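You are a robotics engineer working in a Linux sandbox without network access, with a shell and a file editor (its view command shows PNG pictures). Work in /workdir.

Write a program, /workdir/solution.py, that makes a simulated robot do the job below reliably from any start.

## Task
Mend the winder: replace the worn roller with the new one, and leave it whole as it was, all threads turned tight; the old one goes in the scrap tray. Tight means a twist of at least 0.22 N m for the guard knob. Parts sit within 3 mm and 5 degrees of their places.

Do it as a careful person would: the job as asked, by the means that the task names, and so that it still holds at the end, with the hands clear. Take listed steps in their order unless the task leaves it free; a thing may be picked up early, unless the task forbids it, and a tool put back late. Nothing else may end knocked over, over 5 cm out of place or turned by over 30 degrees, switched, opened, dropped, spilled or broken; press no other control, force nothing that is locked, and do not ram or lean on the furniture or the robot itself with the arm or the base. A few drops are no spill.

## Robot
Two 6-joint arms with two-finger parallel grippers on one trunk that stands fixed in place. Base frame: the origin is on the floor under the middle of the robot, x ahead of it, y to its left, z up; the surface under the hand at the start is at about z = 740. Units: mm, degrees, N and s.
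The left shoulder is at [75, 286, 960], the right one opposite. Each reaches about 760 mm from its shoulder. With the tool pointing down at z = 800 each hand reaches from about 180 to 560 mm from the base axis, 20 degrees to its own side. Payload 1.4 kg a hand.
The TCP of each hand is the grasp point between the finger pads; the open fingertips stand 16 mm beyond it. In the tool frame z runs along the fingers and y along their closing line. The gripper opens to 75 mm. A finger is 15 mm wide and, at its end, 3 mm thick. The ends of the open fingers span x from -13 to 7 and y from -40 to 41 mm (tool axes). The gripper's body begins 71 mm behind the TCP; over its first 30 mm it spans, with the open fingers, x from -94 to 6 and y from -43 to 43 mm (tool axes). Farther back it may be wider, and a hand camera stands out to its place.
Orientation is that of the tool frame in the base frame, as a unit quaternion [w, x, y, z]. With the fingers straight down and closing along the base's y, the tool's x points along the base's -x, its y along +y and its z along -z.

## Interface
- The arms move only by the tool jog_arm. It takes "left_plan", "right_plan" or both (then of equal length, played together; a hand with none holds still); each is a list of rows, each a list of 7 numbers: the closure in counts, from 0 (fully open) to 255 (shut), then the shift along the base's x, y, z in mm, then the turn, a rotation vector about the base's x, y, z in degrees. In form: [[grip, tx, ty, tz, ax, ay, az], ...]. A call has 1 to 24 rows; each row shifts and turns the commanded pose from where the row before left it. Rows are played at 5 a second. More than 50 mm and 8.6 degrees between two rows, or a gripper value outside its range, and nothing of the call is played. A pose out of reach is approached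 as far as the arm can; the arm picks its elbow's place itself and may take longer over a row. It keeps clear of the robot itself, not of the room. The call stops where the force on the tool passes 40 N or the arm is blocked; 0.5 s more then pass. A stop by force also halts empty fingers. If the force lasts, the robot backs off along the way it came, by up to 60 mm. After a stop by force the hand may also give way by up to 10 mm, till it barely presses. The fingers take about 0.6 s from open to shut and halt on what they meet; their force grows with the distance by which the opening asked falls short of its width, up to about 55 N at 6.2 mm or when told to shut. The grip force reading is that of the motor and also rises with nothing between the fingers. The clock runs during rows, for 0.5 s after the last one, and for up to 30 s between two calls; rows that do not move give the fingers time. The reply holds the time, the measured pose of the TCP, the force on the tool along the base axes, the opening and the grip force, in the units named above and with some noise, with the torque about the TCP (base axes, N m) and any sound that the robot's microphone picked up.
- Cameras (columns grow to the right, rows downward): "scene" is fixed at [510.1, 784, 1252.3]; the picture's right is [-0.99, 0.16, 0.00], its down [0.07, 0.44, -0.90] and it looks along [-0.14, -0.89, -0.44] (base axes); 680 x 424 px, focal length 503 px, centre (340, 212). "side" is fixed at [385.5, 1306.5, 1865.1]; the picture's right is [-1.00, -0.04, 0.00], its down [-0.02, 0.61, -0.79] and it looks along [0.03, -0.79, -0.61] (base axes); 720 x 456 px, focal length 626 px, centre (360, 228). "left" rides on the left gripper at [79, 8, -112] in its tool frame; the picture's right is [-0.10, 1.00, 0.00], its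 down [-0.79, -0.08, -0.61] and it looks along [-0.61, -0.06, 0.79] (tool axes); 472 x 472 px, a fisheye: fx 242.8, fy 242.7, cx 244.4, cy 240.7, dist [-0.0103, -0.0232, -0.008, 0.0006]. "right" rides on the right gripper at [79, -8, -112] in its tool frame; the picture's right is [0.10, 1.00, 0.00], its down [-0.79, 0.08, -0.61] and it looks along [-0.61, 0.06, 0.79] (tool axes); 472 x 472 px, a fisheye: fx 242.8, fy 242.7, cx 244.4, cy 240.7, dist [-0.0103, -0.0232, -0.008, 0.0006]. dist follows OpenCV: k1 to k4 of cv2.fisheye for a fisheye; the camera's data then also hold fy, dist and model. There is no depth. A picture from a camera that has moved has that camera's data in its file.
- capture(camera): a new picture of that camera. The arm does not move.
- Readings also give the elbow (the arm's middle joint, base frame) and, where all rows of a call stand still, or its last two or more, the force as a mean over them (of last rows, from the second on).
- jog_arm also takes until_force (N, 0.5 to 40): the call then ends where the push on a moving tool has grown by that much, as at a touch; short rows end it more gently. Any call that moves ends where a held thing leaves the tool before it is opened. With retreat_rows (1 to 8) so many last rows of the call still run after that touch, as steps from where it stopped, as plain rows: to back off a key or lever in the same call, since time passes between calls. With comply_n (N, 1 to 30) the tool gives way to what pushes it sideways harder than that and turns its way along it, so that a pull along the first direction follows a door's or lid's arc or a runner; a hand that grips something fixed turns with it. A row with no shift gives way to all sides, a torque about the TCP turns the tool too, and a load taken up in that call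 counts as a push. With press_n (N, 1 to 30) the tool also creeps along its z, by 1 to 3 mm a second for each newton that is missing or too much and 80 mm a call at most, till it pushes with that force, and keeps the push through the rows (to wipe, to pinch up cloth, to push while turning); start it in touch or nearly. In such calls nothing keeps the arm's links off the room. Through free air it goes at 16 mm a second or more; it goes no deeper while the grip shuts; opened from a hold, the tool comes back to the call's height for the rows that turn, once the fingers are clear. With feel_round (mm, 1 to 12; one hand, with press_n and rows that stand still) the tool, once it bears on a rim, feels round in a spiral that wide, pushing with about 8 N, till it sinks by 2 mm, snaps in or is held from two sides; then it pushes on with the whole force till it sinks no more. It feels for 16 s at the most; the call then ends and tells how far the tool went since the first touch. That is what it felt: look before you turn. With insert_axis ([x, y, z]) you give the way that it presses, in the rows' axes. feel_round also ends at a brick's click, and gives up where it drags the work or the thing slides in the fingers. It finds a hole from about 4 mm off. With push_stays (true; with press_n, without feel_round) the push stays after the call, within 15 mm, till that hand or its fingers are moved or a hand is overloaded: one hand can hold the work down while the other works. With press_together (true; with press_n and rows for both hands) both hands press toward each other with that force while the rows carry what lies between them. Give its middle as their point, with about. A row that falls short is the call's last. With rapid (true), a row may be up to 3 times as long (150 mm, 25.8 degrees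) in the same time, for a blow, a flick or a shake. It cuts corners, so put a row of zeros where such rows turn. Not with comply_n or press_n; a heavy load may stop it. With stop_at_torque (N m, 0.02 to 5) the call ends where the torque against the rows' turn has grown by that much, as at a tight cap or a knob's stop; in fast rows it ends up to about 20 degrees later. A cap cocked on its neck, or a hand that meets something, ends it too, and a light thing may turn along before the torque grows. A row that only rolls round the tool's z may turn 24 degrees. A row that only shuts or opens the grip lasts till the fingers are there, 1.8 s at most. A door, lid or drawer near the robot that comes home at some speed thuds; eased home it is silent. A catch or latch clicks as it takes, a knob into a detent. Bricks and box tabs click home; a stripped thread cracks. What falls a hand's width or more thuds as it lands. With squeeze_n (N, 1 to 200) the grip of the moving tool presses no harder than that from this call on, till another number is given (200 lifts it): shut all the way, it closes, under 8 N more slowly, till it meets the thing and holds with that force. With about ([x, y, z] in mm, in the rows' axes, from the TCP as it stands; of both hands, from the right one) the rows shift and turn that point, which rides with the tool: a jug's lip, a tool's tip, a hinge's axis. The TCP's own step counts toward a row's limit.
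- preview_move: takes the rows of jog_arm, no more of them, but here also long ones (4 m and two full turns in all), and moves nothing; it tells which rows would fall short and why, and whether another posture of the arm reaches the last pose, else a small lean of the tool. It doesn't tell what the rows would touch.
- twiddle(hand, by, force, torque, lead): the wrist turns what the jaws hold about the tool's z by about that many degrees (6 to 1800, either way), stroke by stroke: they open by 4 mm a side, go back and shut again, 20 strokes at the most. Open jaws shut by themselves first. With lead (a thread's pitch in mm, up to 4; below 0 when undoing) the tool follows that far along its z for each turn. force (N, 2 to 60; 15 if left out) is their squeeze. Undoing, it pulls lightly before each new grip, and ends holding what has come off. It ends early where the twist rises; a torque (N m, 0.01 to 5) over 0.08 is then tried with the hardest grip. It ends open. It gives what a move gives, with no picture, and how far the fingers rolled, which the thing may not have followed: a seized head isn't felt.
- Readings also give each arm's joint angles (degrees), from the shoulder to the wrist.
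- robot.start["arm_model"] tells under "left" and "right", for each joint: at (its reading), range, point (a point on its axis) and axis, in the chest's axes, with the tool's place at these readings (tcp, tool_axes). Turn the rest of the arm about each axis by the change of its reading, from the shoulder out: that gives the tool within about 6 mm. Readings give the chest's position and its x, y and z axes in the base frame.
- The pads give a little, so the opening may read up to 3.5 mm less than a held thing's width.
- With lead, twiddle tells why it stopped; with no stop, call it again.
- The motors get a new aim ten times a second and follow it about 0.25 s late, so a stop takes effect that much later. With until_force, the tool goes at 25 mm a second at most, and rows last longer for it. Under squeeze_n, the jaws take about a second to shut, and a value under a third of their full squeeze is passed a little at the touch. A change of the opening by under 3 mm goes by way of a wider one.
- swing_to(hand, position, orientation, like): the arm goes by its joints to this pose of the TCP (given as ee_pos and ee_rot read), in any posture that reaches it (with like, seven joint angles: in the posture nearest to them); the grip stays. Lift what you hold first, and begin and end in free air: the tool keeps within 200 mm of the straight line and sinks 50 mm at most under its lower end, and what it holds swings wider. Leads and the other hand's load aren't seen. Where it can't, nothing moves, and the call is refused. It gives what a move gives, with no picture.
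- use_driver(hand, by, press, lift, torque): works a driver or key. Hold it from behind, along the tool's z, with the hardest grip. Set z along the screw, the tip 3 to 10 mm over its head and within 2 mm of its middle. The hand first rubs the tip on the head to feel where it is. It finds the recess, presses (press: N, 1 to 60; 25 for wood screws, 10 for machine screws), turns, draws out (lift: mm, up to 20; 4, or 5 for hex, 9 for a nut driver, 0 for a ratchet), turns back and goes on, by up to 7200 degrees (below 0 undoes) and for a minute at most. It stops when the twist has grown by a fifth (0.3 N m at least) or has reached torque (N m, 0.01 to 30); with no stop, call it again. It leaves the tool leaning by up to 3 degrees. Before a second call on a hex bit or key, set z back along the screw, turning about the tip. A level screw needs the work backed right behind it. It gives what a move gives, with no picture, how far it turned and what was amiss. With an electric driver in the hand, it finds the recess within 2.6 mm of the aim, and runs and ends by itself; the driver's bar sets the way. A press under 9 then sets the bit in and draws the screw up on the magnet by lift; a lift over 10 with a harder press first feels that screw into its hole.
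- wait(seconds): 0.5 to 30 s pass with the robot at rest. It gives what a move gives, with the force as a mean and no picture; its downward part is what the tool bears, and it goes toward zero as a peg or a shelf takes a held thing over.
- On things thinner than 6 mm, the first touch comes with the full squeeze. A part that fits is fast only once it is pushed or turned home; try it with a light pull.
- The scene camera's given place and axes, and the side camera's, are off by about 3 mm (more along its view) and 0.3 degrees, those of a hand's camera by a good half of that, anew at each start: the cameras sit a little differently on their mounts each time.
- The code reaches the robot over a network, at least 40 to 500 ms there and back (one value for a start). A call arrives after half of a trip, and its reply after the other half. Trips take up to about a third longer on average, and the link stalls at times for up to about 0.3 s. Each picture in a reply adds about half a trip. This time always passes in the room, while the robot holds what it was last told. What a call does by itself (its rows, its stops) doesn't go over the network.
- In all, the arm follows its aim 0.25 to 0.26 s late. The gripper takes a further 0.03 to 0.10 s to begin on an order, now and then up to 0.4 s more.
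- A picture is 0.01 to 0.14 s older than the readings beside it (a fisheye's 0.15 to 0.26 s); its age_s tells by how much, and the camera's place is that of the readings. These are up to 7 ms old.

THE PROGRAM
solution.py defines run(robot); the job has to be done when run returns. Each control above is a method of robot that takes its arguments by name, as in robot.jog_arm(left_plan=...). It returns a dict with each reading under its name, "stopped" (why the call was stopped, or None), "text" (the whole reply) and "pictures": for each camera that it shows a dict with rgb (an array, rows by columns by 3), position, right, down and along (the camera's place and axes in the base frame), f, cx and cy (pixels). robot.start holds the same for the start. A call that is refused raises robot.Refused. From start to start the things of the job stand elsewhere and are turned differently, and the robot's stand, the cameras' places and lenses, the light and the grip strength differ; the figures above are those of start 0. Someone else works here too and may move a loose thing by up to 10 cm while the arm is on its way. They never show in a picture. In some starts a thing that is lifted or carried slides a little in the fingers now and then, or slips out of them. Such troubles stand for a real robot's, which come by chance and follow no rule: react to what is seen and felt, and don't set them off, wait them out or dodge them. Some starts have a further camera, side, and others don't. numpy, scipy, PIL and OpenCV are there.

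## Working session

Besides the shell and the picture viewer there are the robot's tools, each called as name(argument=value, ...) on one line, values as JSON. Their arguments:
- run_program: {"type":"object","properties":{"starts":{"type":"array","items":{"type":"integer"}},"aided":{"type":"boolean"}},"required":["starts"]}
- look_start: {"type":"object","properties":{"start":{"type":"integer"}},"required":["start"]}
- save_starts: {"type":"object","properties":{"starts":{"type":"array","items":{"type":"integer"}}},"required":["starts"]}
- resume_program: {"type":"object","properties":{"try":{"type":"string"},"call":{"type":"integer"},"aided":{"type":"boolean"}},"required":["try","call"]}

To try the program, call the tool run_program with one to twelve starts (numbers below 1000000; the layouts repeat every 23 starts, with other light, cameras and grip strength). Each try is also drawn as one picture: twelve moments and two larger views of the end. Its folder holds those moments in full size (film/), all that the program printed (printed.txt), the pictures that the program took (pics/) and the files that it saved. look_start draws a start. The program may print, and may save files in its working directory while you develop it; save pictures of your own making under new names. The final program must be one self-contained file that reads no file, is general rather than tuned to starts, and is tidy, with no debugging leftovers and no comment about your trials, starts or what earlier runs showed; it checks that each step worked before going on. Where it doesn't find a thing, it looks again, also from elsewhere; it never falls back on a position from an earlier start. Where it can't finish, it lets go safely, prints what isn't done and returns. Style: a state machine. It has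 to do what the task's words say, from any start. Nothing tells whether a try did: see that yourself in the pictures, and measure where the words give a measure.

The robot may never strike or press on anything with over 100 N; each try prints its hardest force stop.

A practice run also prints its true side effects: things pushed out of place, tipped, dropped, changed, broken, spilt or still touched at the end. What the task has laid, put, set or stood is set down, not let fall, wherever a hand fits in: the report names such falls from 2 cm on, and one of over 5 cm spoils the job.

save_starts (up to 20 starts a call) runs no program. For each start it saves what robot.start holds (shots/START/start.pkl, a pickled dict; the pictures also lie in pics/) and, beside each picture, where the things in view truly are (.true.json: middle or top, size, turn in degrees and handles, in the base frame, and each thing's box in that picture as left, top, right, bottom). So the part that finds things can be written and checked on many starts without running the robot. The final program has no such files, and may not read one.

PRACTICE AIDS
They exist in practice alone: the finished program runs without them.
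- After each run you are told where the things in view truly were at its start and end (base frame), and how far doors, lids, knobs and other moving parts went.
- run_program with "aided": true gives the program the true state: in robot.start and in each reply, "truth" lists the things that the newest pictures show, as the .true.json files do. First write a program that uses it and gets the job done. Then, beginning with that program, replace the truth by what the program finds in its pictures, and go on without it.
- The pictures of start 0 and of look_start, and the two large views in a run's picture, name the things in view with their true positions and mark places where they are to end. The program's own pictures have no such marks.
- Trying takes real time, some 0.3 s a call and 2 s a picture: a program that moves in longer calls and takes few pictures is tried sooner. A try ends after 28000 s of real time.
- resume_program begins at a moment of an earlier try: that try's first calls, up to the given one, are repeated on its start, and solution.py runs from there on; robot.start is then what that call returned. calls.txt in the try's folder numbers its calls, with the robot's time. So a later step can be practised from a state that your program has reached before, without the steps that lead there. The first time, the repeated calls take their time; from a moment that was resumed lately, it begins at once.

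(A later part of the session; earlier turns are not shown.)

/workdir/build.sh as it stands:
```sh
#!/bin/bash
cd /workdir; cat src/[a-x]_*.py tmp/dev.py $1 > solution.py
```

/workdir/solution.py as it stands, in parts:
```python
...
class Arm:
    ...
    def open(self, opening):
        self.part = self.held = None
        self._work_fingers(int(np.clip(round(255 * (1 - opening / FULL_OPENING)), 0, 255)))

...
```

```bash
cd /workdir && cat src/e_bench.py
```

```text
# ---------------------------------------------------------------- handling parts

HOVER = 45.0
SQUEEZE = 30.0
LEANS, ALL_LEANS = range(0, 41, 5), range(-40, 51, 5)
WIDE, NARROW = 17.0, 8.0    # by how much the open fingers are wider than a part
SPOTS = [(-120, y) for y in range(-200, 161, 30)] + [(x, y) for x in (-100, -40, 20) for y in (-270, -330, -390)]
LOOKOUTS = ((-110, 60, 0), (-90, 300, 0), (40, 90, -80), (30, 340, -50), (-90, -110, -20))   # the left hand's x, y, yaw
LOOKOUT_HEIGHT = 175.0
OFFSETS = ((0, 0), (0, 0), (1.5, 0), (-1.5, 0), (0, 1.5), (0, -1.5))    # round a pin's middle, one for each attempt


def hovering(tool):
    """The tool drawn back upwards, as steeply as keeps a part between its fingers."""
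    way = UP - tool.R[2, 1] * tool.R[:, 1]
    return tool.shifted(HOVER * way / norm(way))


def beyond(value, allowed):
    return max(0, min(allowed) - value, value - max(allowed))


class Bench:
    """Both arms and where the loose parts are: finding, picking up, carrying and setting down."""

    def __init__(self, robot):
        self.right, self.left = Arm(robot, "right"), Arm(robot, "left")
        self.busy = self.left
        self.places = {part: part.seat for part in (KNOB, GUARD, COLLAR, WORN_ROLLER)}
        self.failed_grasps = []

    def is_seated(self, part):
        return part in self.places and self.places[part] is part.seat

    def is_by_seat(self, part):
        return part in self.places and part.seat is not None and norm((self.places[part].p - part.seat.p)[:2]) < 60

    def is_askew(self, part):
        """Whether the part was last seen leaning on something."""
        place = self.places.get(part)
        if place is None or place is part.seat:
            return False
        height = part.box(place)[0][2] - ground_under(place.at(part.middle), self.grounds(part))
        return abs(height) > 4.5 or min(abs(tilt_of(place) - tilt) for tilt in part.tilts) > 1

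    def obstacles(self, *left_out):
        loose = [part.box(place) for part, place in self.places.items() if part not in left_out]
        return [TABLE_BOX, PLATE_BOX, BLOCK_BOX, UNDER_MANDREL, *FITTINGS, *loose]

    def grounds(self, part):
        """The boxes on which the part may come to rest."""
        boxes = [TABLE_BOX, PLATE_BOX, BLOCK_BOX]
        for other, height in ((GUARD, 4), (WORN_ROLLER, 24), (NEW_ROLLER, 24), (TRAY, TRAY_FLOOR)):
            if other is not part and other in self.places:
                low, high = other.box(self.places[other])
                boxes.append((low, (*high[:2], low[2] + height)))
        return boxes

    # -- getting about

    def arms(self):
        return (self.left, self.right) if self.busy is self.left else (self.right, self.left)

    def take_turn(self, arm):
        """Let this arm work, with the other one out at its own side."""
        idle = self.busy
        if idle is not arm:
            self.travel(idle, idle.base() * pointing_down([300, idle.side * 380, TABLE_HEIGHT + 220], lean=10))
            self.busy = arm

    def travel(self, arm, goal):
        """Go to the goal, as low as is clear of everything on the way."""
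        start, boxes = arm.pose, self.obstacles()
        shape = hand_points(arm.gap)
        if arm.part:
            shape = np.vstack([shape, arm.held.at(arm.part.points)])
        last = arm.joints_for(arm.near(goal))
        for height in np.arange(min(start.p[2], goal.p[2]), 300, 7):
            first, second = (q if height <= pose.p[2] else arm.joints_for(arm.near(Pose([*pose.p[:2], height], pose.R)))
                             for pose, q in ((start, arm.q), (goal, last)))
            way = first + np.outer(np.linspace(0, 1, 16), second - first)
            if all(clearance(arm.pose_at(q).at(shape), boxes) > 12 and arm.room_to_stand(q) > 3 for q in way):
                break
        for q in [first] * (first is not arm.q) + [second] + [last] * (second is not last):
            arm.swing(q)

    def lookout(self, arm, number):
        x, y, yaw = LOOKOUTS[number]
        return pointing_down([x, arm.side * y, LOOKOUT_HEIGHT], arm.side * yaw, 10)

    def lift(self, arm, height):
        """Raise the tool straight up to about this height."""
        goal = Pose([*arm.pose.p[:2], height], arm.pose.R)
        for _ in range(3):
            if arm.pose.p[2] < height - 5:
                arm.line(arm.near(goal), speed=40)

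    # -- looking

    def see(self, part, view):
        """Note where the part is, if this picture shows it."""
        seated = self.is_by_seat(part) and is_on_seat(view, part)
        place = part.seat if seated else spot_part(view, part, self.grounds(part), self.places.get(part))
        if place is not None:
            self.places[part] = place
        return place is not None

    def see_neighbours(self, view, part, point):
        """Note whether other loose parts have been moved near this point."""
        for other, place in self.places.items():
            if other is not part and place is not other.seat and norm(place.p - point) < 170:
                now = spot_part(view, other, self.grounds(other), place)
                if now is not None and 15 < norm(now.p - place.p) < 120:
                    self.places[other] = now

    def sightings(self, part):
        """Pictures of the part: from here, from over its last place, and from all over the table with either hand."""
        view = self.busy.look()
        if self.see(part, view):
            yield view
        for arm in self.arms():
            lookouts = [self.lookout(arm, number) for number in range(len(LOOKOUTS))]
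            if part in self.places:
                over = [*self.places[part].p[:2], LOOKOUT_HEIGHT]
                lookouts = [pointing_down(over, -arm.side * yaw, 10) for yaw in (0, 80)] + lookouts
            for lookout in filter(arm.within_reach, lookouts):
                self.take_turn(arm)
                self.travel(arm, lookout)
                view = arm.look()
                if self.see(part, view):
                    yield view
        self.places.pop(part, None)
        raise Trouble(f"the {part.name} is nowhere to be seen")

    def find(self, part):
        return next(self.sightings(part))

    def views_round(self, point):
        """Pictures of the point from several sides."""
        views = []
        for arm in self.arms():
            lookouts = [pointing_down([*point[:2], max(point[2] + 70, 130)], -arm.side * yaw, 10) for yaw in (80, 10, -60)]
            for lookout in filter(arm.within_reach, lookouts * (len(views) < 2)):
                self.take_turn(arm)
                self.travel(arm, lookout)
                views.append(arm.look())
        return views

    def examine(self, part):
        """Note how the part rests about its supposed place. Returns whether it is there."""
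        for _ in range(3):
            point = self.places[part].at(part.middle)
            views = self.views_round(point)
            seated = self.is_by_seat(part) and sum(is_on_seat(view, part) for view in views) > 1
            place = part.seat if seated else place_from(views, part, self.grounds(part))
            if place is None:
                return False
            self.places[part] = place
            if norm((place.at(part.middle) - point)[:2]) < 60:
                break
        return True

    def track_down(self, part):
        """Find a part that may have fallen, and may lie anyhow."""
        sightings = self.sightings(part)
        while part not in self.places or not self.examine(part):
            next(sightings)

    def holds(self, arm):
        return arm.part is not None and abs(arm.gap - arm.part.width_in(arm.held)) < 4

    def check_hold(self, arm):
        """Make sure that the part is still held, and see whether it has shifted in the fingers. Returns the picture."""
        part = arm.part
        if not self.holds(arm):
            raise Trouble(f"the {part.name} has slipped out of the fingers")
        view = arm.look()
        place = arm.pose * arm.held
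        fits = [fit_part([view], part, place.shifted(-drop * UP), vec(0.7, 0.7, 3, 2, 2, 0.5), (4, 2, 2))
                for drop in (0, 4, 8, 12)]
        ratings = [rating(view, part, *fit) for fit in fits]
        slid = fits[np.argmax(ratings)][0]
        print("   hold", part.name, np.round(ratings, 2), place.to(slid))
        aside = (slid.p - place.p) * (1, 1, 0)
        if max(ratings) > 0.45 and place.p[2] - slid.p[2] > 3:
            arm.held = arm.pose.inverse() * slid
        elif max(ratings) > 0.7 and norm(aside) > 0.5:
            arm.held = arm.pose.inverse() * place.shifted(aside * (1 - 0.5 / norm(aside)))
        return view

    # -- choosing

    def elbow_room(self, part, place, held, spare):
        """The space round the hand, opened so much wider than the part, when it has come down to it at this place."""
        if place is part.seat:
            return np.inf
        tool, level = place * held.inverse(), part.box(place)[0][2]
        hand = tool.at(hand_points(part.width_in(held) + spare))
        if hand[:, 2].min() < level - 7:
            return -1.0
        room = clearance(hand, [box for box in self.obstacles(part, TRAY) if box[1][2] > level + 5])
        return min(room, tool.at(body_points(60))[:, 2].min() - level - 3)

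    def opening_for(self, part, place, held):
        roomy = self.elbow_room(part, place, held, WIDE) > min(3, self.elbow_room(part, place, held, NARROW) - 1)
        return part.width_in(held) + (WIDE if roomy else NARROW)

    def awkwardness(self, arm, part, place, held):
        """How hard it is for the hand to come down to the part at this place; infinite if it cannot."""
        tool, room = place * held.inverse(), self.elbow_room(part, place, held, WIDE)
        if room < 0 and self.elbow_room(part, place, held, NARROW) < 0:
            return np.inf
        margin = arm.margin_at(tool)
        hover = arm.within_reach(hovering(tool)) if margin >= 0 else None
        if hover is None:
            return np.inf
        hand = tool.at(OPEN_HAND)
        behind = (hand[:, 0] - 0.45 * hand[:, 2]).max()     # how far the hand stands out towards the leaflet
        failures = sum(place is not part.seat and norm(tool.to(failed)) < 25 for failed in self.failed_grasps)
        return (max(0, 6 - margin) + 0.1 * max(0, 15 - room) ** 2 + 0.3 * max(0, behind - 85)
                + norm(tool.to(hover)[3:]) + 60 * failures)

    def best_grasp(self, arm, part, place, leans):
        """The best grasp's cost, and the part's place and hold for it. The part is to stand upright at one of the leans."""
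        def option(stance, tilt, lean, higher=0, yaw=0):
            held = part.hold(lean, tilt, higher, yaw)
            askance = (yaw_of(stance) + yaw + 5 * arm.side + 180) % 360 - 180
            cost = 0.15 * abs(lean) + 0.03 * abs(askance) + 3 * beyond(lean_of(held), leans) + 0.8 * higher
            return cost, (stance * part.rest(tilt), held)

        if place is part.seat:
            options = [(0.15 * lean, (place, part.hold(lean))) for lean in leans]
        else:
            ways = [(*stance, lean) for stance in part.stances(place) for lean in ALL_LEANS]
            options = [option(*way) for way in ways]
            options += [option(stance, 0, lean, higher=10) for stance, tilt, lean in ways if tilt == 0]
            options += [option(stance, 90, lean, yaw=yaw)
                        for stance, tilt, lean in ways if abs(tilt - 90) < 20 for yaw in (-90, 90)]
        return cheapest(options, lambda option: self.awkwardness(arm, part, *option))

    def room_for(self, part, place):
        """The space between the part at this place and the other things on the table."""
        footprint = place.at(part.points) * (1, 1, 0)
        return min(clearance(footprint, self.obstacles(part)[1:]), footprint[:, 0].min() - WORK_AREA[0][0] - 15)

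    def best_place(self, arm, spots, surcharge):
        """The best way to set the held part down, as nearly upright as can be, on one of these (cost, point) spots."""
        part, lean = arm.part, lean_of(arm.held)
        way = 1 if lean > 0 else -1

        def extra(place):
            cost = self.awkwardness(arm, part, place, arm.held)
            return cost + surcharge(place) if cost < np.inf else cost

        for tilt in part.tilts:
            needed = lean - way * tilt
            askew = [angle for angle in (0, 5, 10, 15) if angle <= max(0, abs(needed) - 30)
                     and beyond(needed - np.sign(needed) * angle, ALL_LEANS) < 3]
            options = [(cost + 0.03 * abs(yaw) + angle,
                        standing(point, -arm.side * yaw) * part.rest(way * tilt + np.sign(needed) * angle))
                       for cost, point in spots for yaw in range(-75, 121, 15) for angle in askew]
            place = cheapest(options, extra)[1]
            if place is not None:
                return place
        raise Trouble(f"there is no place for the {part.name}")

    def leans_for_seat(self, part):
        """The leans with which the right hand can bring a part down onto its pins."""
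        places = (part.seat, Pose([*part.seat.p[:2], STUD_TOP + 20]))
        margins = {lean: min(self.right.margin_at(place * part.hold(lean).inverse()) for place in places)
                   for lean in LEANS}
        return [lean for lean in LEANS if margins[lean] >= min(3, max(margins.values()))]

    # -- picking up and setting down

    def hover_over(self, part, arms, leans):
        """Bring the open hand of the first arm that can over the part, wherever that is by then.

        Returns the arm, and the part's place and hold for the grasp.
        """
        if part not in self.places:
            self.find(part)
        for visits in range(5):
            grasps = ((arm, self.best_grasp(arm, part, self.places[part], leans)[1]) for arm in arms)
            arm, grasp = next((pair for pair in grasps if pair[1]), (None, None))
            if arm is None:
                raise Trouble(f"no hand can get at the {part.name}")
            hover = arm.near(hovering(grasp[0] * grasp[1].inverse()))
            away = arm.pose.to(hover)
            if visits and arm is self.busy and norm(away[:3]) < 18 and norm(away[3:]) < 20:
                return arm, *grasp
            self.take_turn(arm)
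            arm.open(part.width + WIDE)
            self.travel(arm, hover)
            view = arm.look() if self.is_seated(part) or self.is_askew(part) else self.find(part)
            self.see_neighbours(view, part, self.places[part].p)
        raise Trouble(f"the {part.name} does not stay where it was seen")

    def pick_up(self, part, arms, leans=LEANS):
        """Take the part with the first of these arms that can. Returns that arm."""
        arm, place, held = self.hover_over(part, arms, leans)
        seated, grasp, opening = self.is_seated(part), place * held.inverse(), self.opening_for(part, place, held)
        self.failed_grasps.append(grasp)
        if opening != part.width + WIDE:
            arm.open(opening)
        arm.line(grasp.shifted(6 * arm.arc()), free=True)
        view = arm.look()
        if arm.pose.p[2] > grasp.p[2] + 20:
            raise Trouble(f"something is in the way to the {part.name}")
        if not seated and not behind_block(view, place.at(part.middle))[0]:
            place, share = fit_resting([view], part, place)
            print("   between", part.name, round(share, 2), round(likeness(view, part, place), 2))
            if rating(view, part, place, share) < 0.35:
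                raise Trouble(f"the {part.name} is not between the fingers")
        grasp = place * held.inverse()
        arm.trim(grasp, above=6, within=2, height=3.5, lean=1.5, tries=5)
        arm.dip(grasp.p[2])
        arm.shut(SQUEEZE)
        if abs(arm.gap - part.width_in(held)) > 3:
            raise Trouble(f"the fingers have missed the {part.name}")
        view = arm.look()
        measured, share = fit_resting([view], part, place)
        print("   grasp", part.name, round(share, 2), place.to(measured), "lean", round(lean_of(held)), "tilt", round(tilt_of(place)), "gap", arm.gap)
        arm.part = part
        arm.held = arm.pose.inverse() * (measured if share > 0.4 and norm(measured.p - place.p) < 6 else place)
        del self.places[part]
        low, high = part.box(place)
        if high[2] < MANDREL_BOX[0][2] and (low - 3 < MANDREL_BOX[1])[:2].all() and (high + 3 > MANDREL_BOX[0])[:2].all():
            arm.line(arm.pose.shifted(4 * UP), speed=20)
            arm.line(arm.pose.shifted(vec(MANDREL_BOX[0][0] - 12 - high[0], 0, 2)), speed=25)
        self.lift(arm, arm.pose.p[2] + (STUD_TOP + 15 - place.p[2] if seated else 30))
        self.check_hold(arm)
        self.failed_grasps.clear()
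        return arm

    def tool_for(self, arm, place):
        """The tool's pose that has the held part at this place."""
        return place * arm.held.inverse()

    def carry_over(self, arm, place):
        """Bring the held part over this place. Returns the picture from there."""
        self.travel(arm, self.tool_for(arm, place).shifted(35 * UP))
        return self.check_hold(arm)

    def lower(self, arm, place):
        """Ease the held part down till it rests on something. Returns how far over this place that is."""
        def left():
            return (arm.pose * arm.held).p[2] - place.p[2]

        for _ in range(3):
            goal = arm.pose.shifted(-(max(0, left()) + 7) * UP)
            arm.line(goal, speed=15)
            if arm.pose.p[2] > goal.p[2] + 3.5:
                break
        arm.play([arm.q])
        print("   lowered", _, (arm.pose * arm.held).p - place.p)
        return left()

    def release(self, arm, place):
        part = arm.part
        if not self.holds(arm):
            raise Trouble(f"the {part.name} has slipped out of the fingers")
        self.places[part] = place
        arm.open(part.width_in(arm.held) + WIDE)
        self.lift(arm, arm.pose.p[2] + HOVER)
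        self.find(part)

    def set_down(self, arm, place):
        """From over the place: set the held part down there, and see how it has come to rest."""
        arm.line(self.tool_for(arm, place).shifted(9 * UP))
        if self.lower(arm, place) > 16:
            raise Trouble(f"the {arm.part.name} does not go all the way down")
        self.release(arm, place)

    def lay_aside(self, arm, wish, taker, leans=LEANS):
        """Set the held part down on a free spot near the wish, where the arm `taker` can pick it up well."""
        part = arm.part

        def surcharge(place):
            room = self.room_for(part, place)
            return np.inf if room < 8 else 0.2 * max(0, 25 - room) + min(500, self.best_grasp(taker, part, place, leans)[0])

        place = self.best_place(arm, [(0.05 * norm(vec(*spot) - wish), (*spot, 0)) for spot in SPOTS], surcharge)
        self.see_neighbours(self.carry_over(arm, place), part, place.p)
        if self.room_for(part, place) < 5:
            raise Trouble(f"the spot for the {part.name} is no longer free")
        self.set_down(arm, place)

    def fetch(self, part, leans, wish):
        """Get the part into the right hand, to stand upright at one of the leans; move or right it first if need be."""
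        arm = self.busy
        for _ in range(6):
            if arm.part:
                self.lay_aside(arm, wish, self.right, leans)
            level = not self.is_askew(part)
            arm = self.pick_up(part, (self.right, self.left), leans)
            lean = lean_of(arm.held)
            if level and arm is self.right and beyond(lean, leans) < 4 and norm(arm.held.p - part.hold(lean).p) < 6:
                return
        raise Trouble(f"the {part.name} cannot be brought upright into the right hand")

    def thread_on(self, part, entries):
        """Lower the held part over its pins, which it meets at these heights, and leave it seated."""
        arm = self.right

        def at(height, offset=(0, 0)):
            return self.tool_for(arm, Pose([*(part.seat.p[:2] + offset), height]))

        self.travel(arm, at(entries[0] + 18))
        for offset in OFFSETS:
            self.check_hold(arm)
            arm.line(at(entries[0], offset).shifted(6 * arm.arc()), speed=30)
            for entry, depth in zip(entries, (*entries[1:], entries[-1] - 13)):
                arm.look()
                arm.trim(at(entry, offset), above=4, height=1.5, lean=1)
                print("   over", entry, (arm.pose * arm.held).p, arm.pose.to(at(entry, offset).shifted(4 * arm.arc())))
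                arm.dip(at(depth + 4).p[2])
            print("   in", (arm.pose * arm.held).p, arm.reply["right_ft_force"])
            if arm.pose.p[2] < at(entries[-1] - 3.5).p[2]:
                arm.line(at(part.seat.p[2]), speed=25)
                if self.lower(arm, part.seat) < 5:
                    return self.release(arm, part.seat)
            self.lift(arm, at(entries[0] + 15).p[2])
        raise Trouble(f"the {part.name} does not go over its pin")
```

```bash
cd /workdir && cat src/f_job.py; cat tmp/dev.py; cat tmp/edrop.py; cat sum.sh dsum.sh; cat tmp/p1.py
```

```text
# ---------------------------------------------------------------- the knob

KNOB_TRAVEL = KNOB.play
PULL = 8.0                 # mm that a light pull on the knob asks of the arm
TIGHT = 0.6                # N m as read: well over 0.22 N m, whatever the wrist's friction adds


class Strokes:
    """Turning the knob on its stud, as far with each grip as the right arm can."""

    def __init__(self, arm):
        self.arm = arm
        yaws, best = np.arange(-90, 151, 15), (0, None)
        for self.lean in range(0, 26, 5):
            reached = [arm.margin_at(self.grip_at(yaw, KNOB_TRAVEL + 20)) > 0 for yaw in yaws]
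            for i in range(len(yaws)):
                for j in range(i + 2, min(i + 13, len(yaws))):
                    worth = yaws[j] - yaws[i] + 100 - 2 * self.lean - 0.05 * abs(yaws[i] + yaws[j] - 60)
                    if all(reached[i:j + 1]) and worth > best[0]:
                        best = (worth, (yaws[i], yaws[j], self.lean))
        if best[1] is None:
            raise Trouble("the knob is out of reach")
        self.low, self.high, self.lean = best[1]
        self.middle = (self.low + self.high) / 2
        self.most = int(2 * 360 * KNOB_TRAVEL / THREAD_PITCH / (self.high - self.low))
        print("   strokes", best[1])

    def grip_at(self, yaw, rise=KNOB_TRAVEL - 2):
        return standing(KNOB.seat.p + rise * UP, yaw) * KNOB.hold(self.lean).inverse()

    def take(self, yaw, squeeze, rise=KNOB_TRAVEL - 2, look=False):
        """Open, turn the hand to this yaw and grip the knob."""
        arm = self.arm
        arm.open(KNOB.width + 22)
        start = yaw_of(arm.pose)
        count = int(abs(yaw - start) / 13) + 2
        arm.through([self.grip_at(start + (yaw - start) * part, rise) for part in eased(count)], rapid=True)
        if look:
            arm.look()
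        arm.trim(self.grip_at(yaw, rise), within=2, height=3, lean=2, tries=3)
        arm.shut(squeeze)
        if abs(arm.gap - KNOB.width) > 3:
            raise Trouble("the fingers have missed the knob")

    def poses(self, angles, rises):
        """The tool's poses as the gripped knob is turned and raised by these amounts."""
        axis, here = KNOB.seat, self.arm.pose
        return [axis * standing(rise * UP, angle) * axis.inverse() * here for angle, rise in zip(angles, rises)]

    def turn_to(self, yaw, rise, **options):
        angle = yaw - yaw_of(self.arm.pose)
        parts = eased(int(abs(angle) / 11) + 2)
        self.arm.through(self.poses(angle * parts, rise * parts), rapid=True, **options)

    def comes_off(self):
        """Pull lightly, and tell whether the knob follows."""
        before = self.arm.pose.p[2]
        for needed in (1.2, 2.5, 7):
            self.arm.through(self.poses((0, 0, 0), PULL * vec(1, 2, 3) / 3))
            print("   pull", round(self.arm.pose.p[2] - before, 1))
            if self.arm.pose.p[2] - before < needed:
                return False
        return True

    def unscrew(self):
        """Ends with the knob in the hand."""
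        arm = self.arm
        for count in range(self.most):
            self.take(self.low, 45 if count % 8 == 0 else SQUEEZE, look=count % 4 == 0)
            held = arm.pose.inverse() * standing(KNOB.seat.p + KNOB_TRAVEL * UP, yaw_of(arm.pose))
            self.turn_to(self.high, 0.5)
            if self.comes_off():
                arm.part, arm.held = KNOB, held
                return
        raise Trouble("the knob does not come off its stud")

    def start_thread(self, offset):
        """Set the held knob on the stud and turn it. Returns whether the thread has caught."""
        arm = self.arm
        on_stud = standing([*(KNOB.seat.p[:2] + offset), STUD_TOP], self.middle) * arm.held.inverse()
        arm.line(on_stud.shifted(6 * arm.arc()), speed=30)
        arm.look()
        arm.trim(on_stud, above=4, height=1.5)
        print("   over", (arm.pose * arm.held).p)
        arm.dip(on_stud.p[2] - 2.5)
        print("   on", (arm.pose * arm.held).p)
        self.turn_to(self.low, -2)
        print("   turned", (arm.pose * arm.held).p)
        return not self.comes_off()

    def tighten(self):
        """Run the knob down till it resists, then pull it tight."""
        for count in range(self.most):
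            self.take(self.high, 20, look=count % 4 == 3)
            try:
                self.turn_to(self.low, -0.5, relax=False, stop_at_torque=0.3)
                resists = self.arm.twist > 0.25
            except Trouble:
                resists = True
            print("   in", count, round(yaw_of(self.arm.pose)), self.arm.twist)
            if resists and self.pull_tight():
                return
        raise Trouble("the knob does not get tight")

    def pull_tight(self):
        """Turn on slowly with the hardest grip. Returns whether the knob resists as a tight one does."""
        self.take(self.middle + 20, 55, rise=1)
        for count, pose in enumerate(self.poses(-np.arange(3, 46, 3), np.zeros(15))):
            self.arm.through([pose], relax=False)
            print("   twist", round(yaw_of(self.arm.pose), 1), self.arm.twist)
            if self.arm.twist > TIGHT or count > 3 and self.arm.twist < 0.2:
                break
        return self.arm.twist > TIGHT


# ---------------------------------------------------------------- the job

PARKING = {KNOB: (-120, -50), GUARD: (-120, -140), COLLAR: (-120, 10), NEW_ROLLER: (-100, -270)}
MOST_MISHAPS, MOST_STEPS = 5, 40    # in one state, and in all


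class Job(Bench):
    """The states of the job. Each can be begun afresh after a mishap, and returns the next one's name."""

    def survey(self):
        self.calibrate(self.left)
        self.travel(self.left, self.lookout(self.left, 1))
        self.find(TRAY)
        self.calibrate(self.right)
        self.find(NEW_ROLLER)
        return "take_off_knob"

    def take_off_knob(self):
        arm = self.right
        if self.is_seated(KNOB):
            self.reach_for_knob().unscrew()
            del self.places[KNOB]
            self.lift(arm, arm.pose.p[2] + 12)
        self.take_off(KNOB, PARKING[KNOB], arm)
        return "take_off_guard"

    def take_off_guard(self):
        self.take_off(GUARD, PARKING[GUARD], self.right)
        return "take_off_collar"

    def take_off_collar(self):
        self.take_off(COLLAR, PARKING[COLLAR], self.right)
        return "take_off_worn_roller"

    def take_off_worn_roller(self):
        self.take_off(WORN_ROLLER, self.right.base().at([350, 0, 0])[:2], self.left)
        return "scrap_worn_roller"

    def scrap_worn_roller(self):
        """Only the left arm reaches the tray."""
        arm = self.busy
        if not arm.part and self.is_scrapped():
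            return "fit_new_roller"
        if not arm.part:
            arm = self.pick_up(WORN_ROLLER, (self.left, self.right))
        if arm is self.right:
            return "take_off_worn_roller"
        tray = self.places[TRAY]
        place = self.best_place(arm, [(0, tray.p + TRAY_FLOOR * UP)], lambda place: 0)
        self.travel(arm, self.tool_for(arm, place).shifted(55 * UP))
        self.check_hold(arm)
        if not self.see(TRAY, arm.look()):
            self.travel(arm, self.lookout(arm, 1))
            self.find(TRAY)
        if norm(self.places[TRAY].p - tray.p) > 10 or arm.pose.p[2] > 150:
            raise Trouble("the scrap tray is not where it was")
        self.set_down(arm, place)
        if not self.is_scrapped():
            raise Trouble("the worn roller is not in the tray")
        return "fit_new_roller"

    def fit_new_roller(self):
        self.fit(NEW_ROLLER, (PIN_TOP,))
        return "fit_collar"

    def fit_collar(self):
        self.fit(COLLAR, (PIN_TOP,))
        return "fit_guard"

    def fit_guard(self):
        """Held by its tab the guard droops, and meets the stud and the pins a little early."""
        self.fit(GUARD, (STUD_TOP + 2.5, PIN_TOP + 2))
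        return "fit_knob"

    def fit_knob(self):
        arm = self.right
        if self.is_seated(KNOB):
            return "tighten_knob"
        strokes = Strokes(arm)
        self.fetch(KNOB, [strokes.lean], PARKING[KNOB])
        over_stud = standing(KNOB.seat.p + (KNOB_TRAVEL + 18) * UP, strokes.middle)
        for offset in OFFSETS:
            self.travel(arm, self.tool_for(arm, over_stud))
            self.check_hold(arm)
            if strokes.start_thread(offset):
                self.places[KNOB], arm.part = KNOB.seat, None
                return "tighten_knob"
        raise Trouble("the knob's thread does not catch")

    def tighten_knob(self):
        arm = self.right
        if not self.is_seated(KNOB):
            return "fit_knob"
        strokes = Strokes(arm) if arm.grip == 255 else self.reach_for_knob()
        strokes.tighten()
        arm.open(KNOB.width + 22)
        self.lift(arm, arm.pose.p[2] + HOVER)
        return "inspect"

    def inspect(self):
        arm = self.right
        self.travel(arm, pointing_down(KNOB.seat.p + (-10, 20, 80), lean=10))
        view = arm.look()
        for part in (GUARD, KNOB):
            print("   seat", part.name, part.seat.to(fit_part([view], part, part.seat, vec(0.7, 0.7, 5, 0, 0, 0))[0]))
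            if not is_on_seat(view, part):
                raise Trouble(f"the {part.name} does not sit in its place")
        self.travel(arm, self.lookout(arm, 0))
        return "done"

    # -- steps that the states share

    def calibrate(self, arm):
        self.take_turn(arm)
        for lookout in (None, (280, 100), (330, 220), (250, 0), (250, 330)):
            arm.refer_to(Pose(TABLE_HEIGHT * UP))
            if lookout:
                arm.swing(arm.joints_for(pointing_down([lookout[0], arm.side * lookout[1], 240], lean=12)))
            view = arm.capture()
            winder = spot_winder(view)
            if winder is not None:
                arm.refer_to(winder)
                if arm.locate(view) >= 100:
                    return
        raise Trouble(f"the {arm.hand} hand's camera does not find the winder")

    def reach_for_knob(self):
        """Bring the open right hand round the knob on its stud. Returns the strokes that it can make there."""
        arm = self.right
        self.take_turn(arm)
        arm.open(KNOB.width + 22)
        self.travel(arm, pointing_down(KNOB.seat.p + (-15, 0, 70), lean=10))
        arm.look()
        strokes = Strokes(arm)
        arm.line(strokes.grip_at(max(0, strokes.low), 25))
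        arm.look()
        arm.line(strokes.grip_at(max(0, strokes.low)), speed=40)
        return strokes

    def take_off(self, part, wish, taker):
        """Unless the part already lies on the table, put it there."""
        arm = self.busy
        if not arm.part:
            if part in self.places and part.box(self.places[part])[0][2] < 2 and not self.is_askew(part):
                return
            arm = self.pick_up(part, (self.right, self.left), self.leans_for_seat(part))
        self.lay_aside(arm, wish, taker)

    def fit(self, part, entries):
        if not self.is_seated(part):
            self.fetch(part, self.leans_for_seat(part), PARKING[part])
            self.thread_on(part, entries)
        if not self.is_seated(part):
            raise Trouble(f"the {part.name} does not sit in its place")

    def is_scrapped(self):
        roller = self.places.get(WORN_ROLLER)
        if roller is None:
            return False
        return (abs(self.places[TRAY].inverse().at(roller.at(WORN_ROLLER.middle))) < (65, 45, 30)).all()

    # -- mishaps

    def recover(self, part):
        """Lift the working hand clear; unless it still holds the part in question, see where that is."""
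        self.back_off()
        if part and not self.busy.part:
            self.track_down(part)

    def back_off(self):
        arm, part = self.busy, self.busy.part
        clear = min(arm.pose.p[2] + HOVER, LOOKOUT_HEIGHT)
        if part:
            place = arm.pose * arm.held
            arm.shut(SQUEEZE)
            try:
                if self.holds(arm):
                    self.lift(arm, clear)
                    return
            except Trouble:
                pass
            self.places[part] = standing([*place.p[:2], ground_under(place.p, self.grounds(part))], yaw_of(place))
        arm.open(arm.gap + WIDE if arm.grip == 255 and arm.gap > 5 else arm.gap)
        self.lift(arm, clear)
        arm.open(max(arm.gap, 50))

    def give_up(self, refused):
        """Leave the hands empty and clear, as far as that can be done."""
        for step in (self.back_off, self.empty_hand, self.back_off):
            try:
                step()
            except (Trouble, refused) as trouble:
                print(f"letting go: {trouble}")

    def empty_hand(self):
        arm = self.busy
        if arm.part:
            self.lay_aside(arm, arm.pose.p[:2], arm)


STATES = {    # in their order, each with the part that it handles
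    "survey": None, "take_off_knob": KNOB, "take_off_guard": GUARD, "take_off_collar": COLLAR,
    "take_off_worn_roller": WORN_ROLLER, "scrap_worn_roller": WORN_ROLLER, "fit_new_roller": NEW_ROLLER,
    "fit_collar": COLLAR, "fit_guard": GUARD, "fit_knob": KNOB, "tighten_knob": KNOB, "inspect": None,
}


def run(robot):
    job, state, mishaps = Job(robot), "survey", 0
    for _ in range(MOST_STEPS):
        try:
            if mishaps:
                job.recover(STATES[state])
            state, mishaps = getattr(job, state)(), 0
        except (Trouble, robot.Refused) as trouble:
            mishaps += 1
            print(f"{state}: {trouble}")
        if state == "done":
            print("The winder is mended.")
            return
        if mishaps > MOST_MISHAPS:
            break
    job.give_up(robot.Refused)
    states = list(STATES)
    print("Not done:", ", ".join(states[states.index(state):]).replace("_", " "))


# ======== DEV
import pickle, sys, types, traceback
np.set_printoptions(precision=2,suppress=True,linewidth=160)
LOG=[]; MOVES=[]; CALLS=[]; PLAYS=[]
PARTS={p.name:p for p in (KNOB,GUARD,COLLAR,WORN_ROLLER,NEW_ROLLER,TRAY)}
class Proxy:
    def __init__(s,robot,n=0): s.r=robot; s.n=n; s.start=robot.start; s.Refused=robot.Refused; s.t=robot.start.get('t',0); s.truth=None; s.state=''
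    def __getattr__(s,name):
        f=getattr(s.r,name)
        def call(**k):
            r=f(**k); s.n+=1; s.t=r.get('t',s.t)
            if name=='capture': s.truth=r.get('truth')
            else: CALLS.append((s.n,s.state,name,k,{a:b for a,b in r.items() if a!='pictures'}))
            if r.get('stopped'): print('   STOP',s.n,r['stopped'])
            extra=[l[:300] for l in r['text'].split('\n') if l.strip() and not l.startswith(('left_','right_','chest','t:'))]
            extra=[l for l in extra if not l.startswith(QUIET)]
            if extra and name!='capture': print('   TEXT',s.n,extra)
            return r
        return call
_capture,_locate,_learn=Arm.capture,Arm.locate,Arm._learn
def locate(arm,v):
    p0=arm.pose; n=_locate(arm,v); t=arm.pose; R=arm.robot
    LOG.append(dict(tag=f'{R.state} {sys._getframe(2).f_code.co_name}',n=n,call=R.n,t=R.t,hand=arm.hand,rgb=v.rgb.astype(np.uint8),gain=v.gain,p=v.pose.p,R=v.pose.R,focal=v.focal,centre=v.centre,dist=v.dist,q=arm.q,gap=arm.gap,tp=t.p,tR=t.R,d=p0.to(t),truth=R.truth,part=arm.part and arm.part.name,held=arm.held and (arm.held.p,arm.held.R)))
    print(f'  pic {len(LOG)-1} call {R.n} {arm.hand[0]} n {n} d {norm(p0.to(t)[:3]):.1f} at',t.p.round(1),round(yaw_of(t)))
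    return n
def learn(arm,wanted,ways):
    MOVES.append((arm.hand,sys._getframe(1).f_code.co_name,wanted,arm.q,ways,arm.lag.copy(),arm.sag.copy())); _learn(arm,wanted,ways)
_play=Arm.play
def play(arm,path,**o):
    q0=arm.q; r=_play(arm,path,**o)
    PLAYS.append(dict(call=arm.robot.n,hand=arm.hand,who=[sys._getframe(i).f_code.co_name for i in (1,2,3)],q0=q0,path=np.array(path),sag=arm.sag.copy(),lag=arm.lag_at(path[-1]),q=arm.q,part=arm.part and arm.part.name,f=arm.reply[arm.hand+'_ft_force'],pose=arm.pose.p,want=arm.pose_at(path[-1]).p))
    return r
Arm.locate,Arm._learn,Arm.play=locate,learn,play
QUIET=('right joints allow','left joints allow','stops so far','stopped in')
class Pk(pickle.Pickler):
    def persistent_id(s,o):
        if isinstance(o,Part): return ('part',o.name)
        if isinstance(o,Proxy): return ('robot',)
        if isinstance(o,type) and o.__name__ in ('Pose','Arm','Chain','Job','Strokes'): return ('cls',o.__name__)
        for p in PARTS.values():
            if p.seat is not None and o is p.seat: return ('seat',p.name)
    def reducer_override(s,o):
        if type(o).__name__ in ('Pose','Arm','Chain','Job','Strokes'): return object.__new__,(type(o),),o.__dict__
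        return NotImplemented
def load(f,robot):
    class U(pickle.Unpickler):
        def persistent_load(s,k): return robot if k[0]=='robot' else globals()[k[1]] if k[0]=='cls' else PARTS[k[1]] if k[0]=='part' else PARTS[k[1]].seat
    return U(open(f,'rb')).load()
def hook(name):
    f=getattr(Job,name)
    def g(job):
        R=job.right.robot; R.state=name
        print(f'STATE {name} call {R.n} t {R.t}')
        try: Pk(open(f'state_{R.n}.pkl','wb')).dump((name,job))
        except Exception as e: print('no pickle')
        if name==STOP: raise SystemExit
        return f(job)
    setattr(Job,name,g)
for _n in list(Job.__dict__):
    if _n in STATES: hook(_n)
RESUME=STOP=MAIN=None
_run=run
def run(robot):
    R=Proxy(robot,RESUME[1] if RESUME else 0)
    try:
        if RESUME:
            name,job=load(f'/workdir/runs/{RESUME[0]}/state_{RESUME[1]}.pkl',R)
            Job.survey=lambda job: name
            Job.__new__=lambda cls,*a: job
            Job.__init__=lambda *a: None
        if MAIN: MAIN(R)
        else: _run(R)
    except BaseException:
        print("TRACE"," | ".join(l.strip() for l in traceback.format_exc().split("\n") if "File" in l or "Error" in l or "Trouble" in l)[-700:])
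    print('END call',R.n,'t',R.t)
    pickle.dump(LOG,open('log.pkl','wb')); pickle.dump(MOVES,open('moves.pkl','wb')); pickle.dump(CALLS,open('calls.pkl','wb')); pickle.dump(PLAYS,open('plays.pkl','wb'))
    print('-'*3000)
import random
STOP='tighten_knob'
RATE=0.035
def MAIN(R):
    rnd=random.Random(int(abs(R.start['right_ee_pos'][0])*1000)+SEED); done={}
    real=R.r
    class Inj:
        start=real.start; Refused=real.Refused
        def __getattr__(s,n): return getattr(real,n)
        def jog_arm(s,**k):
            f=sys._getframe(); who=[]; arm=None
            while f:
                who.append(f.f_code.co_name)
                if f.f_code.co_name=='play' and 'self' in f.f_locals: arm=f.f_locals['self']
                f=f.f_back
            if arm and arm.part and ('swing' in who or 'lift' in who) and R.state not in done and 'recover' not in who:
                rows=k[arm.hand+'_plan']
                for i in range(len(rows)):
                    if rnd.random()<RATE*(0.3 if 'lift' in who else 1):
                        done[R.state]=1
                        rows=[list(r) for r in rows[:i+3]]
                        for r in rows[i:]: r[0]=0
                        r=real.jog_arm(**{arm.hand+'_plan':rows}); r['stopped']='DROP '+arm.part.name
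                        print('   DROP',arm.part.name,'call',R.n+1,'at',arm.base().at(r[arm.hand+'_ee_pos']).round())
                        return r
            return real.jog_arm(**k)
    R.r=Inj()
    _run(R)
SEED=0
#!/bin/bash
# one line a state change or mishap, for the runs with this number
cd /workdir; for d in runs/$1_*; do echo "== $d $(grep -c '^STATE' $d/printed.txt) states: $(grep -E '^END' $d/printed.txt)"; grep -vE '^(  |STATE|END|---|$)' $d/printed.txt | cut -c1-${2:-260}; done
#!/bin/bash
for d in runs/$1_*; do echo "== $d $(grep -h '^END' $d/printed.txt)"; grep -E "^   DROP|^   placed|^[a-z_]+: |^TRACE|^   grasp.*tilt [1-9]|^Not done|^   STOP" $d/printed.txt | grep -v "stopped: DROP\|STOP.*DROP" | sed 's/np.float64//g; s/array//g; s/  */ /g' | cut -c1-170 | uniq | head -${2:-14}; done
from lg import *
import json,glob,time,sys
class Rob:
    def __init__(s,st): s.start=st
    def swing_to(s,**k): return s.start
def things(s):
    T={}
    for f in glob.glob(f'../shots/{s}/pics/*.true.json'):
        for t in json.load(open(f))['things']:
            if 'centre' in t: T[t['name']]=t
    return T
def job_for(s):
    st=pickle.load(open(f'../shots/{s}/start.pkl','rb')); T=things(s)
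    O=(np.array(T['worn roller']['centre'])+T['idler wheel']['centre'])/2; O[2]=740
    J=Job(Rob(st))
    for a in (J.left,J.right): a.refer_to(Pose(O))
    J.places[TRAY]=Pose([0,290,0]); J.places[NEW_ROLLER]=Pose(np.array(T['roller']['centre'])-O-(0,0,12))
    return J,O
class Done(Exception): pass
def aside(J,arm,part,wish,taker,leans=LEANS):
    out=[]
    def stop(arm,place): out.append(place); raise Done
    J.carry_over=stop
    try: J.lay_aside(arm,wish,taker,leans)
    except Done: pass
    J.places[part]=out[0]; t=J.tool_for(arm,out[0]); arm.part=None
    return f'{out[0].p[:2].round().astype(int)}y{yaw_of(t):.0f}'+(f't{tilt_of(out[0]):.0f}' if tilt_of(out[0])>1 else '')
def grab(J,part,arms,leans):
    for arm in arms:
        c,g=J.best_grasp(arm,part,J.places[part],leans)
        if g:
            arm.part,arm.held=part,g[1]; del J.places[part]
            return arm,f'{arm.hand[0]}:y{yaw_of(g[0]*g[1].inverse()):.0f}l{lean_of(g[1]):.0f}c{c:.0f}'
    raise Trouble('no grasp '+part.name)
def fetch(J,part,leans):
    o=''
    for _ in range(6):
        arm,t=grab(J,part,(J.right,J.left),leans); o+=t
        if arm is J.right and beyond(lean_of(arm.held),leans)<4: arm.part=None; return o
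        o+='>'+aside(J,arm,part,PARKING[part],J.right,leans)+'>'
        p=J.places[part]; tilt=90*round(tilt_of(p)/90); st=part.stances(p)[0][0]
        J.places[part]=standing([*st.p[:2],0],yaw_of(st))*part.rest(tilt)
    return o+' FAIL'
if __name__=='__main__':
  import builtins; P=print
  for s in range(23):
    J,O=job_for(s); t0=time.time(); o=[f'{s} {O[:2].astype(int)} {J.places[NEW_ROLLER].p[:2].astype(int)}']
    builtins.print=lambda *a,**k:None
    try:
        S=Strokes(J.right); o.append(f'S{S.low},{S.high},{S.lean}')
        J.right.part,J.right.held=KNOB,KNOB.hold(S.lean); del J.places[KNOB]
        o.append('K'+aside(J,J.right,KNOB,PARKING[KNOB],J.right))
        for part in (GUARD,COLLAR,WORN_ROLLER):
            a,t=grab(J,part,(J.right,),J.leans_for_seat(part))
            o.append(part.name[0].upper()+t[4:]+aside(J,a,part,PARKING.get(part,J.right.base().at([350,0,0])[:2]),J.left if part is WORN_ROLLER else J.right))
        a,t=grab(J,WORN_ROLLER,(J.left,),LEANS); p=J.best_place(a,[(0,vec(0,290,4))],lambda p:0); o.append(t+f' tray y{yaw_of(p):.0f} t{tilt_of(p):.0f}'); a.part=None
        for part in (NEW_ROLLER,COLLAR,GUARD): o.append(fetch(J,part,J.leans_for_seat(part))); J.places[part]=part.seat
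        o.append(fetch(J,KNOB,[S.lean]))
    except Trouble as e: o.append('!!'+str(e))
    builtins.print=P
    print(*o,f'{time.time()-t0:.1f}s',sep='|')
```

```bash
cd /workdir && ./build.sh tmp/empty.py && cat tmp/empty.py && python -c "import ast;ast.parse(open('solution.py').read())" && mkdir -p old/src_030 && cp src/* old/src_030/
```

```text
(no output)
```

run_program(starts=[27,39,54,43,44,45,50,60,57,58,63,59])

```text
start 27: the program ran to its end; ended at 1039 s after 538 calls; force stops 0; side effects: none; picture: runs/030_start27/film.png
truly, at the start (base frame, mm): roller middle [583.0, -31.0, 752.0], turned 155.0 degrees; idler wheel middle [508.0, -100.0, 795.0], turned -90.0 degrees; roller guard middle [485.0, -122.0, 833.0], turned -90.0 degrees; guard knob middle [485.0, -155.0, 838.0], turned -90.0 degrees; worn roller middle [463.0, -100.0, 795.0], turned -90.0 degrees; scrap tray top [485.0, 190.0, 744.0], turned 0.0 degrees; scrap tray middle [485.0, 190.0, 754.0], turned 0.0 degrees
truly, at the end (base frame, mm): roller middle [463.0, -100.0, 795.0], turned -140.0 degrees; idler wheel middle [508.0, -100.0, 795.0], turned -90.0 degrees; spacer collar middle [508.0, -100.0, 814.0], turned -90.0 degrees; roller guard middle [486.0, -121.0, 833.0], turned -90.0 degrees; guard knob middle [485.0, -155.0, 838.0], turned 172.0 degrees; worn roller middle [478.0, 193.0, 756.0], turned -94.0 degrees; scrap tray top [485.0, 190.0, 744.0], turned 0.0 degrees; scrap tray middle [485.0, 190.0, 754.0], turned 0.0 degrees
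------------------------------------------------------------------------------------------------------------------------------------------------------------------------------------------------------------------------------------------------------------------------------------------------------------------------------------------------------------------------------------------------------------------------------------------------------------------------------------------------------------------------------------------------------------------------------------------------------------------------------------------------------------------------------------------------------------------------------------------------------------------------------------------------------------------------------------------------------------------------------------------------------------------------------------------------------------------------------------------------------------------------------------------------------------------------------------------------------------------------------------------------------------------------------------------------------------------------------------------------------------------------------------------------------------------------------------------------------------------------------------------------------------------------------------------------------------------------------------------------------------------------------------------------------------------------------------------------------------------------------------------------------------------------------------------------------------------------------------------------------------------------------------------------------------------------------------------------------------------------------------------------------------------------------------------------------------------------------------------------------------------------------------------------------------------------------------------------------------------------------------------------------------------------------------------------------------------------------------------------------------------------------------------------------------------------------------------------------------------------------------------------------------------------------------------------------------------------------------------------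---------------------------------------------------------------------------------------------------

start 39: the program ran to its end; ended at 1146 s after 509 calls; force stops 0; side effects: none; picture: runs/030_start39/film.png
truly, at the start (base frame, mm): roller middle [334.0, -202.0, 752.0], turned -23.0 degrees; idler wheel middle [458.0, -50.0, 795.0], turned -90.0 degrees; spacer collar middle [413.0, -50.0, 814.0], turned -90.0 degrees; spacer collar middle [458.0, -50.0, 814.0], turned -90.0 degrees; roller guard middle [435.0, -72.0, 833.0], turned -90.0 degrees; guard knob middle [435.0, -105.0, 838.0], turned -90.0 degrees; worn roller middle [413.0, -50.0, 795.0], turned -90.0 degrees; scrap tray top [435.0, 240.0, 744.0], turned 0.0 degrees; scrap tray middle [435.0, 240.0, 754.0], turned 0.0 degrees
truly, at the end (base frame, mm): roller middle [412.0, -50.0, 795.0], turned -22.0 degrees; idler wheel middle [458.0, -50.0, 795.0], turned -90.0 degrees; spacer collar middle [413.0, -50.0, 814.0], turned -84.0 degrees; spacer collar middle [458.0, -50.0, 814.0], turned -90.0 degrees; roller guard middle [435.0, -71.0, 833.0], turned -90.0 degrees; guard knob middle [314.0, -101.0, 753.0], turned 45.0 degrees; worn roller middle [431.0, 241.0, 756.0], turned 79.0 degrees; scrap tray top [435.0, 240.0, 744.0], turned 0.0 degrees; scrap tray middle [435.0, 240.0, 754.0], turned 0.0 degrees; leaflet middle [733.0, -91.0, 873.0], turned -98.0 degrees
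------------------------------------------------------------------------------------------------------------------------------------------------------------------------------------------------------------------------------------------------------------------------------------------------------------------------------------------------------------------------------------------------------------------------------------------------------------------------------------------------------------------------------------------------------------------------------------------------------------------------------------------------------------------------------------------------------------------------------------------------------------------------------------------------------------------------------------------------------------------------------------------------------------------------------------------------------------------------------------------------------------------------------------------------------------------------------------------------------------------------------------------------------------------------------------------------------------------------------------------------------------------------------------------------------------------------------------------------------------------------------------------------------------------------------------------------------------------------------------------------------------------------------------------------------------------------------------------------------------------------------------------------------------------------------------------------------------------------------------------------------------------------------------------------------------------------------------------------------------------------------------------------------------------------------------------------------------------------------------------------------------------------------------------------------------------------------------------------------------------------------------------------------------------------------------------------------------------------------------------------------------------------------------------------------------------------------------------------------------------------------------------------------------------------------------------------------------------------------------------------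---------------------------------------------------------------------------------------------------

start 54: the program ran to its end; ended at 875 s after 406 calls; force stops 0; side effects: none; picture: runs/030_start54/film.png
truly, at the start (base frame, mm): roller middle [266.0, 12.0, 752.0], turned -24.0 degrees; idler wheel middle [408.0, -50.0, 795.0], turned -90.0 degrees; roller guard middle [385.0, -72.0, 833.0], turned -90.0 degrees; guard knob middle [385.0, -105.0, 838.0], turned -90.0 degrees; worn roller middle [363.0, -50.0, 795.0], turned -90.0 degrees; scrap tray top [385.0, 240.0, 744.0], turned 0.0 degrees; scrap tray middle [385.0, 240.0, 754.0], turned 0.0 degrees; leaflet middle [719.0, 75.0, 873.0], turned -85.0 degrees
truly, at the end (base frame, mm): roller middle [363.0, -50.0, 795.0], turned -103.0 degrees; idler wheel middle [408.0, -50.0, 795.0], turned -90.0 degrees; spacer collar middle [362.0, -49.0, 814.0], turned -87.0 degrees; spacer collar middle [408.0, -50.0, 814.0], turned -90.0 degrees; roller guard middle [385.0, -71.0, 833.0], turned -90.0 degrees; guard knob middle [385.0, -105.0, 838.0], turned -47.0 degrees; worn roller middle [380.0, 240.0, 756.0], turned 88.0 degrees; scrap tray top [385.0, 240.0, 744.0], turned 0.0 degrees; scrap tray middle [385.0, 240.0, 754.0], turned 0.0 degrees
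------------------------------------------------------------------------------------------------------------------------------------------------------------------------------------------------------------------------------------------------------------------------------------------------------------------------------------------------------------------------------------------------------------------------------------------------------------------------------------------------------------------------------------------------------------------------------------------------------------------------------------------------------------------------------------------------------------------------------------------------------------------------------------------------------------------------------------------------------------------------------------------------------------------------------------------------------------------------------------------------------------------------------------------------------------------------------------------------------------------------------------------------------------------------------------------------------------------------------------------------------------------------------------------------------------------------------------------------------------------------------------------------------------------------------------------------------------------------------------------------------------------------------------------------------------------------------------------------------------------------------------------------------------------------------------------------------------------------------------------------------------------------------------------------------------------------------------------------------------------------------------------------------------------------------------------------------------------------------------------------------------------------------------------------------------------------------------------------------------------------------------------------------------------------------------------------------------------------------------------------------------------------------------------------------------------------------------------------------------------------------------------------------------------------------------------------------------------------------------------------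---------------------------------------------------------------------------------------------------

start 43: the program ran to its end; ended at 851 s after 424 calls; force stops 0; side effects: none; picture: runs/030_start43/film.png
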